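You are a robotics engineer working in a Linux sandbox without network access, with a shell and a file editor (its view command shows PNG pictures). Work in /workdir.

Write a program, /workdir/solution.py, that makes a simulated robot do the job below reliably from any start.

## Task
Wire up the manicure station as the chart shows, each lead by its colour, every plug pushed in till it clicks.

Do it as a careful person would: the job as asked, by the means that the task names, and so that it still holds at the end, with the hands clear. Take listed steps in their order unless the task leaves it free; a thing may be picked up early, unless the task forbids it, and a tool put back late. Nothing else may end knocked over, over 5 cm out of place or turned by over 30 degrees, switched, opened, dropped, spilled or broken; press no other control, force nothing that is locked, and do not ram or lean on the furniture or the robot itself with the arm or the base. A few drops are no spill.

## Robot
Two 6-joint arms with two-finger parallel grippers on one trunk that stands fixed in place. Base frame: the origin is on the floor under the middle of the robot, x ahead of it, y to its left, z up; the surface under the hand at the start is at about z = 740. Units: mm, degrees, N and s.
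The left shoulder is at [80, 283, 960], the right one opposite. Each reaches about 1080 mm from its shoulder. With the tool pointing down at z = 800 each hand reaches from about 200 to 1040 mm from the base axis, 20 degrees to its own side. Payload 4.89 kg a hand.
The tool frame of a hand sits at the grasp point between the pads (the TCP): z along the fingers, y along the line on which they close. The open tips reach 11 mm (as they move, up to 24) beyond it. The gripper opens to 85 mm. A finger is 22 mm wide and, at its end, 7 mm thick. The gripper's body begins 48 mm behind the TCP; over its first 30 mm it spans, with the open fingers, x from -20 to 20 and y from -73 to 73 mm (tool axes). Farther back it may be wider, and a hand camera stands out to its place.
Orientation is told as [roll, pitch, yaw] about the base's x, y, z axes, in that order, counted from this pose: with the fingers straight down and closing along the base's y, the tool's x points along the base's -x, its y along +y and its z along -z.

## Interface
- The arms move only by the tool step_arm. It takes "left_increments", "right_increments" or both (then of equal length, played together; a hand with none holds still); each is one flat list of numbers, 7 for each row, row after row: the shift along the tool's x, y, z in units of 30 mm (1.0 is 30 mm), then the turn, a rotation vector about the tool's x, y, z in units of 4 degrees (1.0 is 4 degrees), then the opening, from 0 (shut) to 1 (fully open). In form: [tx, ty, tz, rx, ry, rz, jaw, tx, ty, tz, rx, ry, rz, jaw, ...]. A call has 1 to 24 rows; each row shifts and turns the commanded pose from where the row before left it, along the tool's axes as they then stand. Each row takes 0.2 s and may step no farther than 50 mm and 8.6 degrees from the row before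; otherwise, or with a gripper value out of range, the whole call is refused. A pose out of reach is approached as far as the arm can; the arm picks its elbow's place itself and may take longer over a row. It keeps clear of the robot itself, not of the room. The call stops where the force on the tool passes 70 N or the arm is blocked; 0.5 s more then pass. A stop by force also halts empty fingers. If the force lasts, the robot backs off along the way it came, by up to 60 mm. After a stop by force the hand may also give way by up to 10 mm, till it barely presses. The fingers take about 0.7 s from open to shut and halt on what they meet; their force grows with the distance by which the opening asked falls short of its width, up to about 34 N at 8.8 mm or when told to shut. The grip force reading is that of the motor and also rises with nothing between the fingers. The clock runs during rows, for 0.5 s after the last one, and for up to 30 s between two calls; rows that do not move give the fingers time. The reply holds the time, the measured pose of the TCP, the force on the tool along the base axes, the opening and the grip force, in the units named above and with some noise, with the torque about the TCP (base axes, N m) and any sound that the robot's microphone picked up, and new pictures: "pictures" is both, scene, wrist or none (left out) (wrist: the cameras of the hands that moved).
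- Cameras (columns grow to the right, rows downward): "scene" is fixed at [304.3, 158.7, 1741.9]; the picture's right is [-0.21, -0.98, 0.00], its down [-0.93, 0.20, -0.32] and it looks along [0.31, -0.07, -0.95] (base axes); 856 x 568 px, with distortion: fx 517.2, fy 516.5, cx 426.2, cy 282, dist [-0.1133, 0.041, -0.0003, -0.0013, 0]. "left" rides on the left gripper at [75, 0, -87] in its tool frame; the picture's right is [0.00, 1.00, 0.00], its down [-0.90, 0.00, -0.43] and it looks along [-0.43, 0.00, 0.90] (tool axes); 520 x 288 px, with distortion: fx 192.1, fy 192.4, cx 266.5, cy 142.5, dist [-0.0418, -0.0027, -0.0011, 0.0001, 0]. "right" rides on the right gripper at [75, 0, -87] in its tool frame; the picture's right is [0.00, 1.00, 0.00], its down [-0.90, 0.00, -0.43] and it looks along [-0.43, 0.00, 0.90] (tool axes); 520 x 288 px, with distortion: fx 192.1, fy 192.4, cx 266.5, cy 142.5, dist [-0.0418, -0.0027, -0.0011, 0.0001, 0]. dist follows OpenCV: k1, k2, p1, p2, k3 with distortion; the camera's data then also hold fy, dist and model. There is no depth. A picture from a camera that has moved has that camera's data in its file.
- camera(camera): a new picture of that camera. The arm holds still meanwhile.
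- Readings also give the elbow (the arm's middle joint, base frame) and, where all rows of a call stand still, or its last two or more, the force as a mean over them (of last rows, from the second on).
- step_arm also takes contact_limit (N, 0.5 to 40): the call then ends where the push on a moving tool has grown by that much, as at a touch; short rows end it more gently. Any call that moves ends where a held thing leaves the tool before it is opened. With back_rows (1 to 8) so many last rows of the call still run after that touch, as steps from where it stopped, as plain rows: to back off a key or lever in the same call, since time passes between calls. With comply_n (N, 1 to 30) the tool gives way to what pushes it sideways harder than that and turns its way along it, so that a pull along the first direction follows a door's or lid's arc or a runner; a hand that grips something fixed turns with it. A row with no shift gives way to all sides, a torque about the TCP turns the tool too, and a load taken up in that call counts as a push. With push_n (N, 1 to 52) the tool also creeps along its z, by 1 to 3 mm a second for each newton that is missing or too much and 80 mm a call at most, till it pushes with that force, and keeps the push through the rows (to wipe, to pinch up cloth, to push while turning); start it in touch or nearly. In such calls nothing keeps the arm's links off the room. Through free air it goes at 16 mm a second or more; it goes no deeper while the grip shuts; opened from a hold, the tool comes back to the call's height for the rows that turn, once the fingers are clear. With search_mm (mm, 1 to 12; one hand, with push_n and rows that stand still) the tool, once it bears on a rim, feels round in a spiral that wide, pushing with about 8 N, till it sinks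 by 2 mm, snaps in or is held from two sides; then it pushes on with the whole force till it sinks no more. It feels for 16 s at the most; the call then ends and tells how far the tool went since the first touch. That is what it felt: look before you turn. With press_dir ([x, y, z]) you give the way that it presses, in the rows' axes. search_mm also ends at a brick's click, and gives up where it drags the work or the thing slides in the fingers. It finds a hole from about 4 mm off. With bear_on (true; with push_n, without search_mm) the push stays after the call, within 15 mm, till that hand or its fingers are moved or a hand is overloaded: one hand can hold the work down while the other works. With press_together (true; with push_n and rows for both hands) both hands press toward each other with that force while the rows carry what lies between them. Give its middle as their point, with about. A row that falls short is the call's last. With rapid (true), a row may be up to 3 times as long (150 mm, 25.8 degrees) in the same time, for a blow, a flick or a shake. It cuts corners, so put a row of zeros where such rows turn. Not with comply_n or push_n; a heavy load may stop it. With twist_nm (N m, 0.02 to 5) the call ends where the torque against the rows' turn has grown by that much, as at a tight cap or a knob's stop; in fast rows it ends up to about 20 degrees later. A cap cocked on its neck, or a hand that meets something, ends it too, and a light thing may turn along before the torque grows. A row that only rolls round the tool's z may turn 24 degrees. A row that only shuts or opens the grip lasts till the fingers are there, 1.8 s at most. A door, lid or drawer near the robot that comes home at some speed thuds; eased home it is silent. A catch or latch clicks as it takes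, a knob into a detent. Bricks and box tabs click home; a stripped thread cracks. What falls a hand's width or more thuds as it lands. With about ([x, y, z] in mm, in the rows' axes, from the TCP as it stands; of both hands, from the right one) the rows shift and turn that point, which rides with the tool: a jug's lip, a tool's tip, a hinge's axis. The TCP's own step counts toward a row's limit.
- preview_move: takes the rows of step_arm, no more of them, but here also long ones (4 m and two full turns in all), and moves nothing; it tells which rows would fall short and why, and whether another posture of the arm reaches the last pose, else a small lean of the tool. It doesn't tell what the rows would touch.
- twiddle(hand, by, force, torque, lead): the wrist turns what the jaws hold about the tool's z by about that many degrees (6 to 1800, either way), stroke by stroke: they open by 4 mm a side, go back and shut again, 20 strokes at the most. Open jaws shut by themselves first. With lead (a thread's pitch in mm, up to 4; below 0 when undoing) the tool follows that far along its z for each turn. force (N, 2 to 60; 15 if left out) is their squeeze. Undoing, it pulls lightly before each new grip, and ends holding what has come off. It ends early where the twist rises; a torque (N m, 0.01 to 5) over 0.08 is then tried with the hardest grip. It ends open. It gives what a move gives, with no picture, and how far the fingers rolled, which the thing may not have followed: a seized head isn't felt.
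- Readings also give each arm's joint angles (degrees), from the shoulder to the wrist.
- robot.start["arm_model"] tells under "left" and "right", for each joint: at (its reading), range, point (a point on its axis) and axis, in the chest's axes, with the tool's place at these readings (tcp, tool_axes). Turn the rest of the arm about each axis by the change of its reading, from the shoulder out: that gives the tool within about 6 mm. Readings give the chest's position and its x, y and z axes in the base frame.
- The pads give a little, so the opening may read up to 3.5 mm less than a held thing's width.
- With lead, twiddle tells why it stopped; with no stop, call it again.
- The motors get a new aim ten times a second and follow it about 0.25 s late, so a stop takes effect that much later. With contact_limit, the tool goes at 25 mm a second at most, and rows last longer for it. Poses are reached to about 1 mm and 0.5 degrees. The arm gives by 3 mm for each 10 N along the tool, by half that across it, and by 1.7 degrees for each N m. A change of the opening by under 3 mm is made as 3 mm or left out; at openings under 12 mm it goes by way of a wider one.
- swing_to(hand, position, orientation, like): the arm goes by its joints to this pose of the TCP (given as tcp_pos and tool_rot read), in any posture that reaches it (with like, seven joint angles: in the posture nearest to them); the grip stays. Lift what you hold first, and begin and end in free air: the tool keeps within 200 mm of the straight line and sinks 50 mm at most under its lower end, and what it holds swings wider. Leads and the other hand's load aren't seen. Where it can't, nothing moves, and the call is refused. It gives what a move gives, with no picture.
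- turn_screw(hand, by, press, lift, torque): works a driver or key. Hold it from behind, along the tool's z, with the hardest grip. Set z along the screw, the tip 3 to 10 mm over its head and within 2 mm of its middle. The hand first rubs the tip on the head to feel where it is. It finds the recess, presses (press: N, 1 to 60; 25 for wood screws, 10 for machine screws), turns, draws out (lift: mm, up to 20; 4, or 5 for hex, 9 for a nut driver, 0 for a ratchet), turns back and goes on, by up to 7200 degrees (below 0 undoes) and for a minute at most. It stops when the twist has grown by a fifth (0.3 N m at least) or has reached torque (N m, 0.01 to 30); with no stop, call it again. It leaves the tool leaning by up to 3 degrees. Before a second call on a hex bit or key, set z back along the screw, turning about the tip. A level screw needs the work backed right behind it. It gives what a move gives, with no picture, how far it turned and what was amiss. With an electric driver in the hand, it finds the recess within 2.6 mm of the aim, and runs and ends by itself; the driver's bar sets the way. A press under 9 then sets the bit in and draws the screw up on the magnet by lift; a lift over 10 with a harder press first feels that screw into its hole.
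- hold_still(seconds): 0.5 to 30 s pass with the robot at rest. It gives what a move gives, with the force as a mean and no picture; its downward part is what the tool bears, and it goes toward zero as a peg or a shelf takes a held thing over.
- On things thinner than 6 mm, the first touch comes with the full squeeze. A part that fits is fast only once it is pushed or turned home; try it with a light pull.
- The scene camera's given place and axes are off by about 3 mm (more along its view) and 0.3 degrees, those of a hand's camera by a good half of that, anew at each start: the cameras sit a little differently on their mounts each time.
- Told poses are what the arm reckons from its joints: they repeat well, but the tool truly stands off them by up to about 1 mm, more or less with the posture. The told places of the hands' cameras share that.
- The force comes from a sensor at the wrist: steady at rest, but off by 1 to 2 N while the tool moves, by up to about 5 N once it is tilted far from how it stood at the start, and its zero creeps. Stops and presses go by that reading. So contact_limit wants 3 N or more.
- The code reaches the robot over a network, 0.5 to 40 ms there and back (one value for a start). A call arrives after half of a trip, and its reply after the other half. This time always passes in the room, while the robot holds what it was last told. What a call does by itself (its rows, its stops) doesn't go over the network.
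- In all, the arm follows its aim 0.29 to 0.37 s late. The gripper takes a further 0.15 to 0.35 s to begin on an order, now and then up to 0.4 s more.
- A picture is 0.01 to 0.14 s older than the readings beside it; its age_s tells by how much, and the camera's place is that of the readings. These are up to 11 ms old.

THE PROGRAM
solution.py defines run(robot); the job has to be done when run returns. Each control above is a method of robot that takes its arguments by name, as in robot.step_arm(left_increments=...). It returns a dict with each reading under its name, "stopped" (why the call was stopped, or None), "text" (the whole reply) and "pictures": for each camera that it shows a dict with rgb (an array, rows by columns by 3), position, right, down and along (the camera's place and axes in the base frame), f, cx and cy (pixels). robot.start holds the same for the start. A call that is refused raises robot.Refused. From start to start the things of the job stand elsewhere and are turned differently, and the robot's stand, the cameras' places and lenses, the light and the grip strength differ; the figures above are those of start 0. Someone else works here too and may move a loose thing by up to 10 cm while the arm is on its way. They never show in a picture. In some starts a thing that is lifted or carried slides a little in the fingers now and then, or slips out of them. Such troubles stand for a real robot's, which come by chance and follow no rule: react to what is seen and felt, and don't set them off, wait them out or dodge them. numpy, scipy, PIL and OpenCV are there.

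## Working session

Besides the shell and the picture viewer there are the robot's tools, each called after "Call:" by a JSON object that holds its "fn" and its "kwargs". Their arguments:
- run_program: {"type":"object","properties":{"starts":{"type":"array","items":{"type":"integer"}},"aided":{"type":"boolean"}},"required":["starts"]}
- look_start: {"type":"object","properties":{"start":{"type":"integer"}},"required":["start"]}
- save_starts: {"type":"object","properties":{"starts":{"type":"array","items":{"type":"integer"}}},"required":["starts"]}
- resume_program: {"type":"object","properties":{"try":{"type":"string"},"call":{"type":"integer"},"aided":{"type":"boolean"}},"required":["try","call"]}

Start 0 reads:
time: 0.0
left_tcp_pos: [580.3, 361.6, 1076.0]
left_tool_rot: [0.0, 0.0, 0.0]
left_wrist_force: [0.0, 0.0, 0.0]
left_wrist_torque: [0.0, 0.0, 0.0]
left_grip_width: 85.2
left_gripper_force: 0.1
left_joint angles: [-8.4, 2.7, 0.0, 97.1, 99.8, 90.0, -8.4]
left_elbow: [80.8, 415.9, 1384.9]
right_tcp_pos: [536.7, -160.7, 999.4]
right_tool_rot: [0.0, 0.1, 0.0]
right_wrist_force: [0.0, 0.0, 0.0]
right_wrist_torque: [0.0, 0.0, 0.0]
right_grip_width: 85.2
right_gripper_force: 0.1
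right_joint angles: [14.2, 8.1, 0.0, 102.7, 110.7, 90.0, 14.2]
right_elbow: [116.0, -399.0, 1381.0]
chest position: [-0.1, 0.0, 959.9]
chest axes: [[1.0, -0.0002, 0.0], [0.0002, 1.0, 0.0], [0.0, 0.0, 1.0]]
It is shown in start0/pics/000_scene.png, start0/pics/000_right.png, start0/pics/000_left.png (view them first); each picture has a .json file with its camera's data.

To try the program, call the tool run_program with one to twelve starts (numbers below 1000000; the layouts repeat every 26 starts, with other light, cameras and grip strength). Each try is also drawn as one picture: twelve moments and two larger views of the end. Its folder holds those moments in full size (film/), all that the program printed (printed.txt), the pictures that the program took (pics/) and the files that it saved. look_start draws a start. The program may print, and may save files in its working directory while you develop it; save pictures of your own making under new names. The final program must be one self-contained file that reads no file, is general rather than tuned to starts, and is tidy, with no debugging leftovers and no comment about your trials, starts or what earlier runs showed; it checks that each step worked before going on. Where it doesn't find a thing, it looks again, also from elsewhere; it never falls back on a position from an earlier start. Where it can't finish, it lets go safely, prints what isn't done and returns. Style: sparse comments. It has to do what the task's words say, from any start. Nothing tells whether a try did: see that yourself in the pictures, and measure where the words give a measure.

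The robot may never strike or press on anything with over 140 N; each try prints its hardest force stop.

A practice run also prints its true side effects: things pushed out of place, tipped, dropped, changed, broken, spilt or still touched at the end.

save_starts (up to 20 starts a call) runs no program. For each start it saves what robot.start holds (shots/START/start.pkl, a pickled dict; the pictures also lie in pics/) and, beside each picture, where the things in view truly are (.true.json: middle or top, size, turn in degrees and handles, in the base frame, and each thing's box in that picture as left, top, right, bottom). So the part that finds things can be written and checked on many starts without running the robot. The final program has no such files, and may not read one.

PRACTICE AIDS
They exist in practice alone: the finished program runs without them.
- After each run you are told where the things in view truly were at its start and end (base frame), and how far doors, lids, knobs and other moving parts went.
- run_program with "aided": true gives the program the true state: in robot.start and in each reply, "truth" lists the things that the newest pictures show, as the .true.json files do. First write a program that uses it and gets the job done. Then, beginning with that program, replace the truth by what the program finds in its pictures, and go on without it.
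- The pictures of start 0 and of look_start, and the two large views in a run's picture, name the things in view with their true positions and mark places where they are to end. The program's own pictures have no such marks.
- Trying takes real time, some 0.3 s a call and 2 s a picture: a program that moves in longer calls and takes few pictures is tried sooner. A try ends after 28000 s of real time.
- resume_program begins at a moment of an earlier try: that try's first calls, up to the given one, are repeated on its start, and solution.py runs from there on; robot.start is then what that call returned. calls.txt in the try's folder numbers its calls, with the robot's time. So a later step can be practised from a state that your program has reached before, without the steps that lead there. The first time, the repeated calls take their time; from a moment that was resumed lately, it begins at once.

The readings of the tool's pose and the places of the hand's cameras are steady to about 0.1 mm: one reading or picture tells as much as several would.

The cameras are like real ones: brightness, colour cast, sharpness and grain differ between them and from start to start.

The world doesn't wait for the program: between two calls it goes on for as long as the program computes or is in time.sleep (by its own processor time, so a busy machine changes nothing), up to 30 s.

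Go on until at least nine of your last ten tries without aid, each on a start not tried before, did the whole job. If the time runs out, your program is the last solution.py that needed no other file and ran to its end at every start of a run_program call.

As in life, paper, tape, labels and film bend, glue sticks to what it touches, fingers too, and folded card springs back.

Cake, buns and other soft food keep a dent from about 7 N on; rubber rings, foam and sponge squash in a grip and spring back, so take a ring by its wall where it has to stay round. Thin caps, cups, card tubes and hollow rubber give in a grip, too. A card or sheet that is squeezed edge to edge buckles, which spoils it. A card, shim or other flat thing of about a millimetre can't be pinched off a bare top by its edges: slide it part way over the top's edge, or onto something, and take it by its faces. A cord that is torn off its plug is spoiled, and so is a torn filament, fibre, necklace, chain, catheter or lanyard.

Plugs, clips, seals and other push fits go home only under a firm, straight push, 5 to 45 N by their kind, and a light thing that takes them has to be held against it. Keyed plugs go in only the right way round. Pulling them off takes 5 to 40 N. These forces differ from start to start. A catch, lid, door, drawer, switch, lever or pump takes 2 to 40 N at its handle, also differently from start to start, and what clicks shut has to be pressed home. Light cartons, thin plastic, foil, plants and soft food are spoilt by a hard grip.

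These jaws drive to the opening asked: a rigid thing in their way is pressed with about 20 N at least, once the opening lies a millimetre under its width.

```bash
cd /workdir; ls -laR . | head -50; cat start0/pics/*.json; nproc; free -g; python3 -V
```

```text
.:
total 16
drwxr-xr-x  4 agent agent 4096 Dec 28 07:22 .
drwxr-xr-x 22 root  root  4096 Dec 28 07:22 ..
drwxr-xr-x  2 agent agent 4096 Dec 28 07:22 pics
drwxr-xr-x  3 agent agent 4096 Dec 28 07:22 start0

./pics:
total 8
drwxr-xr-x 2 agent agent 4096 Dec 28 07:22 .
drwxr-xr-x 4 agent agent 4096 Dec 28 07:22 ..

./start0:
total 12
drwxr-xr-x 3 agent agent 4096 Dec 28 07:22 .
drwxr-xr-x 4 agent agent 4096 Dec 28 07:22 ..
drwxr-xr-x 2 agent agent 4096 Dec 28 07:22 pics

./start0/pics:
total 1064
drwxr-xr-x 2 agent agent   4096 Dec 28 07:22 .
drwxr-xr-x 3 agent agent   4096 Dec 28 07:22 ..
-rw-r--r-- 1 agent agent    269 Jan  1  1970 000_left.json
-rw-r--r-- 1 agent agent 228971 Jan  1  1970 000_left.png
-rw-r--r-- 1 agent agent    273 Jan  1  1970 000_right.json
-rw-r--r-- 1 agent agent 215620 Jan  1  1970 000_right.png
-rw-r--r-- 1 agent agent    274 Jan  1  1970 000_scene.json
-rw-r--r-- 1 agent agent 621228 Jan  1  1970 000_scene.png
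{"position": [505.6, 361.4, 1163.2], "right": [0.0001, 1.0, 0.0002], "down": [0.9029, -0.0002, 0.43], "along": [0.43, 0.0001, -0.9029], "f": 192.1, "cx": 266.5, "cy": 142.5, "fy": 192.4, "dist": [-0.0418, -0.0027, -0.0011, 0.0001, 0], "model": "radial", "age_s": 0.029}{"position": [463.0, -161.1, 1085.0], "right": [-0.001, 1.0, -0.0003], "down": [0.9033, 0.001, 0.4292], "along": [0.4292, 0.0001, -0.9033], "f": 192.1, "cx": 266.5, "cy": 142.5, "fy": 192.4, "dist": [-0.0418, -0.0027, -0.0011, 0.0001, 0], "model": "radial", "age_s": 0.022}{"position": [304.3, 158.7, 1741.9], "right": [-0.2101, -0.9777, 0.0], "down": [-0.9259, 0.199, -0.3213], "along": [0.3141, -0.0675, -0.947], "f": 517.2, "cx": 426.2, "cy": 282.0, "fy": 516.5, "dist": [-0.1133, 0.041, -0.0003, -0.0013, 0], "model": "radial", "age_s": 0.035}2
               total        used        free      shared  buff/cache   available
Mem:               3           0           3           0           0           3
Swap:              0           0           0
Python 3.13.15
```

View /workdir/start0/pics/000_scene.png

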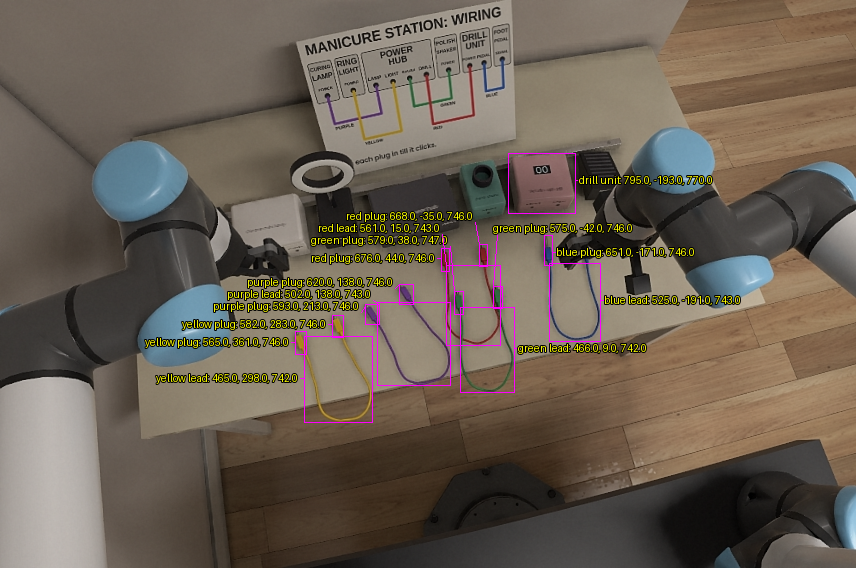

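View /workdir/start0/pics/000_right.png

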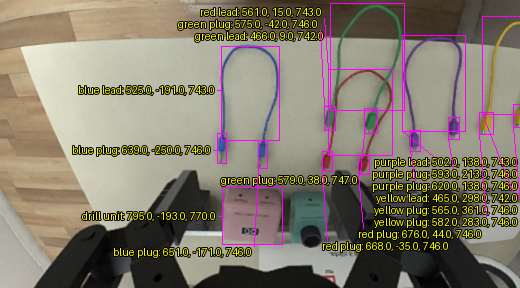

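View /workdir/start0/pics/000_left.png

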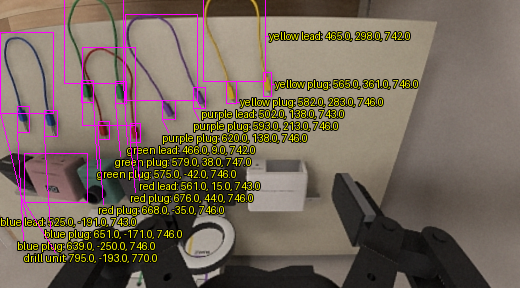

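Call:
{"fn": "save_starts", "kwargs": {"starts": [0,1,2,3,4,5,6,7,8,9,10,11,12,13,14,15,16,17,18,19]}}

```text
shots/0: start.pkl, pics/000_scene.true.json, pics/000_right.true.json, pics/000_left.true.json
shots/1: start.pkl, pics/000_scene.true.json, pics/000_right.true.json, pics/000_left.true.json
shots/2: start.pkl, pics/000_scene.true.json, pics/000_right.true.json, pics/000_left.true.json
shots/3: start.pkl, pics/000_scene.true.json, pics/000_right.true.json, pics/000_left.true.json
shots/4: start.pkl, pics/000_scene.true.json, pics/000_right.true.json, pics/000_left.true.json
shots/5: start.pkl, pics/000_scene.true.json, pics/000_right.true.json, pics/000_left.true.json
shots/6: start.pkl, pics/000_scene.true.json, pics/000_right.true.json, pics/000_left.true.json
shots/7: start.pkl, pics/000_scene.true.json, pics/000_right.true.json, pics/000_left.true.json
shots/8: start.pkl, pics/000_scene.true.json, pics/000_right.true.json, pics/000_left.true.json
shots/9: start.pkl, pics/000_scene.true.json, pics/000_right.true.json, pics/000_left.true.json
shots/10: start.pkl, pics/000_scene.true.json, pics/000_right.true.json, pics/000_left.true.json
shots/11: start.pkl, pics/000_scene.true.json, pics/000_right.true.json, pics/000_left.true.json
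shots/12: start.pkl, pics/000_scene.true.json, pics/000_right.true.json, pics/000_left.true.json
shots/13: start.pkl, pics/000_scene.true.json, pics/000_right.true.json, pics/000_left.true.json
shots/14: start.pkl, pics/000_scene.true.json, pics/000_right.true.json, pics/000_left.true.json
shots/15: start.pkl, pics/000_scene.true.json, pics/000_right.true.json, pics/000_left.true.json
shots/16: start.pkl, pics/000_scene.true.json, pics/000_right.true.json, pics/000_left.true.json
shots/17: start.pkl, pics/000_scene.true.json, pics/000_right.true.json, pics/000_left.true.json
shots/18: start.pkl, pics/000_scene.true.json, pics/000_right.true.json, pics/000_left.true.json
shots/19: start.pkl, pics/000_scene.true.json, pics/000_right.true.json, pics/000_left.true.json
```

Call:
{"fn": "look_start", "kwargs": {"start": 1}}

```text
time: 0.0
left_tcp_pos: [533.2, 288.2, 1034.9]
left_tool_rot: [0.0, 0.1, 0.0]
left_wrist_force: [0.0, 0.0, 0.0]
left_wrist_torque: [0.0, 0.0, 0.0]
left_grip_width: 85.1
left_gripper_force: 0.1
left_joint angles: [-0.3, -0.5, 0.0, 106.5, 105.9, 90.0, -0.3]
left_elbow: [56.1, 412.9, 1384.9]
right_tcp_pos: [623.9, -217.0, 1060.4]
right_tool_rot: [0.0, 0.0, 0.0]
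right_wrist_force: [0.0, 0.0, 0.0]
right_wrist_torque: [0.0, 0.0, 0.0]
right_grip_width: 85.1
right_gripper_force: 0.0
right_joint angles: [6.9, 13.4, 0.0, 87.0, 100.4, 90.0, 6.9]
right_elbow: [157.0, -401.1, 1373.2]
chest position: [-0.0, -0.0, 959.9]
chest axes: [[1.0, -0.0002, 0.0], [0.0002, 1.0, 0.0], [0.0, 0.0, 1.0]]
pictures: runs/002_start1/pics/000_scene.png, runs/002_start1/pics/000_right.png, runs/002_start1/pics/000_left.png
```

Call:
{"fn": "save_starts", "kwargs": {"starts": [20,21,22,23,24,25,26,27,28,29,30,31,32,33,34,35,36,37,38,39]}}

```text
shots/20: start.pkl, pics/000_scene.true.json, pics/000_right.true.json, pics/000_left.true.json
shots/21: start.pkl, pics/000_scene.true.json, pics/000_right.true.json, pics/000_left.true.json
shots/22: start.pkl, pics/000_scene.true.json, pics/000_right.true.json, pics/000_left.true.json
shots/23: start.pkl, pics/000_scene.true.json, pics/000_right.true.json, pics/000_left.true.json
shots/24: start.pkl, pics/000_scene.true.json, pics/000_right.true.json, pics/000_left.true.json
shots/25: start.pkl, pics/000_scene.true.json, pics/000_right.true.json, pics/000_left.true.json
shots/26: start.pkl, pics/000_scene.true.json, pics/000_right.true.json, pics/000_left.true.json
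shots/27: start.pkl, pics/000_scene.true.json, pics/000_right.true.json, pics/000_left.true.json
shots/28: start.pkl, pics/000_scene.true.json, pics/000_right.true.json, pics/000_left.true.json
shots/29: start.pkl, pics/000_scene.true.json, pics/000_right.true.json, pics/000_left.true.json
shots/30: start.pkl, pics/000_scene.true.json, pics/000_right.true.json, pics/000_left.true.json
shots/31: start.pkl, pics/000_scene.true.json, pics/000_right.true.json, pics/000_left.true.json
shots/32: start.pkl, pics/000_scene.true.json, pics/000_right.true.json, pics/000_left.true.json
shots/33: start.pkl, pics/000_scene.true.json, pics/000_right.true.json, pics/000_left.true.json
shots/34: start.pkl, pics/000_scene.true.json, pics/000_right.true.json, pics/000_left.true.json
shots/35: start.pkl, pics/000_scene.true.json, pics/000_right.true.json, pics/000_left.true.json
shots/36: start.pkl, pics/000_scene.true.json, pics/000_right.true.json, pics/000_left.true.json
shots/37: start.pkl, pics/000_scene.true.json, pics/000_right.true.json, pics/000_left.true.json
shots/38: start.pkl, pics/000_scene.true.json, pics/000_right.true.json, pics/000_left.true.json
shots/39: start.pkl, pics/000_scene.true.json, pics/000_right.true.json, pics/000_left.true.json
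```

```bash
cd /workdir; ls -R shots/0; cat shots/0/pics/000_scene.true.json; python3 -c "
import pickle
d=pickle.load(open('shots/0/start.pkl','rb'))
for k,v in d.items():
    if k=='pictures':
        for c,p in v.items(): print(c,{a:(b.shape if a=='rgb' else b) for a,b in p.items()})
    else: print(k,repr(v))
"; pip list 2>/dev/null
```

```text
shots/0:
pics
start.pkl

shots/0/pics:
000_left.json
000_left.png
000_left.true.json
000_right.json
000_right.png
000_right.true.json
000_scene.json
000_scene.png
000_scene.true.json
{"time_s": 0.0, "things": [{"name": "purple lead", "centre": [502.0, 138.0, 743.0], "corners": [[600.0, 131.0, 746.0], [572.0, 206.0, 746.0], [441.0, 157.0, 742.0], [458.0, 86.0, 742.0]], "top_z": 746.0, "box": [377, 302, 450, 385]}, {"name": "purple plug", "centre": [593.0, 213.0, 746.0], "size": [13.0, 13.0, 48.0], "yaw": -70.0, "tilt": 90, "foot_top_z": [740.0, 753.0], "box": [365, 304, 379, 324]}, {"name": "purple plug", "centre": [620.0, 138.0, 746.0], "size": [13.0, 13.0, 48.0], "yaw": -70.0, "tilt": 90, "foot_top_z": [740.0, 753.0], "box": [399, 284, 413, 304]}, {"name": "yellow lead", "centre": [465.0, 298.0, 742.0], "corners": [[561.0, 279.0, 746.0], [544.0, 357.0, 746.0], [407.0, 326.0, 740.0], [415.0, 253.0, 741.0]], "top_z": 746.0, "box": [304, 336, 372, 422]}, {"name": "yellow plug", "centre": [565.0, 361.0, 746.0], "size": [13.0, 13.0, 48.0], "yaw": -78.0, "tilt": 90, "foot_top_z": [740.0, 753.0], "box": [295, 331, 306, 354]}, {"name": "yellow plug", "centre": [582.0, 283.0, 746.0], "size": [13.0, 13.0, 48.0], "yaw": -78.0, "tilt": 90, "foot_top_z": [740.0, 753.0], "box": [332, 315, 343, 337]}, {"name": "green lead", "centre": [466.0, 9.0, 742.0], "corners": [[557.0, 40.0, 748.0], [411.0, 48.0, 739.0], [405.0, -13.0, 739.0], [553.0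, -40.0, 746.0]], "top_z": 748.0, "box": [460, 307, 514, 392]}, {"name": "green plug", "centre": [579.0, 38.0, 747.0], "size": [13.0, 13.0, 48.0], "yaw": -96.0, "tilt": 88, "foot_top_z": [740.0, 754.0], "box": [454, 291, 463, 314]}, {"name": "green plug", "centre": [575.0, -42.0, 746.0], "size": [13.0, 13.0, 48.0], "yaw": -96.0, "tilt": 90, "foot_top_z": [740.0, 753.0], "box": [493, 286, 502, 308]}, {"name": "red lead", "centre": [561.0, 15.0, 743.0], "corners": [[654.0, 46.0, 746.0], [515.0, 58.0, 742.0], [500.0, -13.0, 742.0], [646.0, -33.0, 746.0]], "top_z": 746.0, "box": [446, 265, 500, 345]}, {"name": "red plug", "centre": [676.0, 44.0, 746.0], "size": [13.0, 13.0, 48.0], "yaw": -96.0, "tilt": 90, "foot_top_z": [740.0, 753.0], "box": [441, 248, 449, 271]}, {"name": "red plug", "centre": [668.0, -35.0, 746.0], "size": [13.0, 13.0, 48.0], "yaw": -95.0, "tilt": 90, "foot_top_z": [740.0, 753.0], "box": [479, 244, 487, 266]}, {"name": "blue lead", "centre": [525.0, -191.0, 743.0], "corners": [[620.0, -165.0, 746.0], [473.0, -149.0, 742.0], [458.0, -211.0, 742.0], [607.0, -244.0, 746.0]], "top_z": 746.0, "box": [549, 263, 600, 341]}, {"name": "blue plug", "centre": [651.0, -171.0, 746.0], "size": [13.0, 13.0, 68.0], "yaw": -99.0, "tilt": 90, "foot_top_z": [740.0, 753.0], "box": [544, 235, 552, 265]}, {"name": "blue plug", "centre": [639.0, -250.0, 746.0], "size": [13.0, 13.0, 68.0], "yaw": -99.0, "tilt": 90, "foot_top_z": [740.0, 753.0]}, {"name": "drill unit", "centre": [795.0, -193.0, 770.0], "size": [120.0, 110.0, 60.0], "yaw": -96.0, "tilt": 0, "foot_top_z": [740.0, 800.0], "box": [508, 153, 575, 213]}]}stopped None
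text 'time: 0.0\nleft_tcp_pos: [580.3, 361.6, 1076.0]\nleft_tool_rot: [0.0, 0.0, 0.0]\nleft_wrist_force: [0.0, 0.0, 0.0]\nleft_wrist_torque: [0.0, 0.0, 0.0]\nleft_grip_width: 85.2\nleft_gripper_force: 0.1\nleft_joint angles: [-8.4, 2.7, 0.0, 97.1, 99.8, 90.0, -8.4]\nleft_elbow: [80.8, 415.9, 1384.9]\nright_tcp_pos: [536.7, -160.7, 999.4]\nright_tool_rot: [0.0, 0.1, 0.0]\nright_wrist_force: [0.0, 0.0, 0.0]\nright_wrist_torque: [0.0, 0.0, 0.0]\nright_grip_width: 85.2\nright_gripper_force: 0.1\nright_joint angles: [14.2, 8.1, 0.0, 102.7, 110.7, 90.0, 14.2]\nright_elbow: [116.0, -399.0, 1381.0]\nchest position: [-0.1, 0.0, 959.9]\nchest axes: [[1.0, -0.0002, 0.0], [0.0002, 1.0, 0.0], [0.0, 0.0, 1.0]]'
time 0.0
left_tcp_pos [580.3, 361.6, 1076.0]
left_tool_rot [0.0, 0.0, 0.0]
left_wrist_force [0.0, 0.0, 0.0]
left_wrist_torque [0.0, 0.0, 0.0]
left_grip_width 85.2
left_gripper_force 0.1
left_joint angles [-8.4, 2.7, 0.0, 97.1, 99.8, 90.0, -8.4]
left_elbow [80.8, 415.9, 1384.9]
right_tcp_pos [536.7, -160.7, 999.4]
right_tool_rot [0.0, 0.1, 0.0]
right_wrist_force [0.0, 0.0, 0.0]
right_wrist_torque [0.0, 0.0, 0.0]
right_grip_width 85.2
right_gripper_force 0.1
right_joint angles [14.2, 8.1, 0.0, 102.7, 110.7, 90.0, 14.2]
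right_elbow [116.0, -399.0, 1381.0]
chest position [-0.1, 0.0, 959.9]
chest axes [[1.0, -0.0002, 0.0], [0.0002, 1.0, 0.0], [0.0, 0.0, 1.0]]
scene {'position': array([ 304.3,  158.7, 1741.9]), 'right': array([-0.2101, -0.9777,  0.    ]), 'down': array([-0.9259,  0.199 , -0.3213]), 'along': array([ 0.3141, -0.0675, -0.947 ]), 'f': 517.2, 'cx': 426.2, 'cy': 282.0, 'fy': 516.5, 'dist': array([-0.1133,  0.041 , -0.0003, -0.0013,  0.    ]), 'model': 'radial', 'age_s': 0.035, 'rgb': (568, 856, 3)}
right {'position': array([ 463. , -161.1, 1085. ]), 'right': array([-1.e-03,  1.e+00, -3.e-04]), 'down': array([0.9033, 0.001 , 0.4292]), 'along': array([ 4.292e-01,  1.000e-04, -9.033e-01]), 'f': 192.1, 'cx': 266.5, 'cy': 142.5, 'fy': 192.4, 'dist': array([-0.0418, -0.0027, -0.0011,  0.0001,  0.    ]), 'model': 'radial', 'age_s': 0.022, 'rgb': (288, 520, 3)}
left {'position': array([ 505.6,  361.4, 1163.2]), 'right': array([1.e-04, 1.e+00, 2.e-04]), 'down': array([ 9.029e-01, -2.000e-04,  4.300e-01]), 'along': array([ 4.300e-01,  1.000e-04, -9.029e-01]), 'f': 192.1, 'cx': 266.5, 'cy': 142.5, 'fy': 192.4, 'dist': array([-0.0418, -0.0027, -0.0011,  0.0001,  0.    ]), 'model': 'radial', 'age_s': 0.029, 'rgb': (288, 520, 3)}
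arm_model {'left': {'at': [-8.42, 2.65, 0.0, 97.11, 99.76, 90.01, -8.43], 'range': [[-170.0, 170.0], [-95.0, 112.0], [0.0, 0.0], [2.0, 164.0], [-66.0, 273.0], [-170.0, 170.0], [-175.0, 175.0]], 'point': [[60.0, 420.0, 0.0], [80.2, 283.5, 0.0], [80.2, 283.5, 0.0], [80.5, 416.0, 424.5], [462.7, 472.5, 358.0], [481.2, 346.9, 358.0], [580.1, 361.5, 258.0]], 'axis': [[0.0, 0.0, -1.0], [-0.1464, 0.9892, 0.0], [0.0, 0.0, 0.0], [-0.1464, 0.9892, 0.0], [0.1464, -0.9892, 0.0], [0.9892, 0.1464, -0.0002], [0.0002, -0.0001, 1.0]], 'slides': [False, False, False, False, False, False, False], 'tcp': [580.1, 361.6, 116.0], 'tool_axes': [[-1.0, 0.0002, 0.0002], [0.0002, 1.0, 0.0001], [-0.0002, 0.0001, -1.0]]}, 'right': {'at': [14.25, 8.09, 0.0, 102.73, 110.75, 90.0, 14.2], 'range': [[-170.0, 170.0], [-95.0, 112.0], [0.0, 0.0], [2.0, 164.0], [-66.0, 273.0], [-170.0, 170.0], [-175.0, 175.0]], 'point': [[60.0, -420.0, 0.0], [26.0, -286.2, 0.0], [26.0, -286.2, 0.0], [116.2, -398.5, 420.8], [471.4, -308.3, 281.5], [440.1, -185.2, 281.5], [536.9, -160.7, 181.4]], 'axis': [[0.0, 0.0, 1.0], [-0.2461, 0.9693, 0.0], [0.0, 0.0, 0.0], [-0.2461, 0.9693, 0.0], [0.2461, -0.9693, 0.0], [-0.9693, -0.2461, 0.0012], [-0.0011, -0.0004, -1.0]], 'slides': [False, False, False, False, False, False, False], 'tcp': [536.8, -160.7, 39.3], 'tool_axes': [[-1.0, -0.0008, 0.0011], [-0.0008, 1.0, -0.0004], [-0.0011, -0.0004, -1.0]]}}
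```

View /workdir/runs/002_start1/pics/000_scene.png

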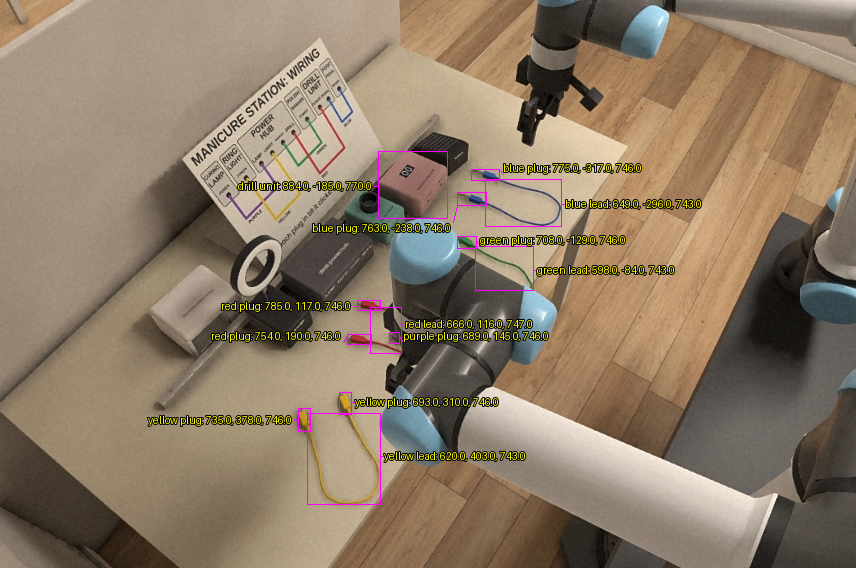

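```bash
cd /workdir; mkdir -p v; cat > mont.py <<'E'
import cv2, numpy as np, sys
def mont(ims, cols, out, scale=1):
    h=max(i.shape[0] for i in ims); w=max(i.shape[1] for i in ims)
    rows=(len(ims)+cols-1)//cols
    M=np.zeros((rows*h,cols*w,3),np.uint8)
    for k,i in enumerate(ims):
        r,c=divmod(k,cols); M[r*h:r*h+i.shape[0],c*w:c*w+i.shape[1]]=i
    if scale!=1: M=cv2.resize(M,None,fx=scale,fy=scale,interpolation=cv2.INTER_AREA if scale<1 else cv2.INTER_CUBIC)
    cv2.imwrite(out,M)
E
python3 -c "
from mont import *
for g in range(5):
    ims=[]
    for s in range(g*6,g*6+6):
        i=cv2.imread(f'shots/{s}/pics/000_scene.png'); cv2.putText(i,str(s),(10,30),0,1,(0,0,255),2); ims.append(i)
    mont(ims,2,f'v/m{g}.png')
"
```

```text
(no output)
```

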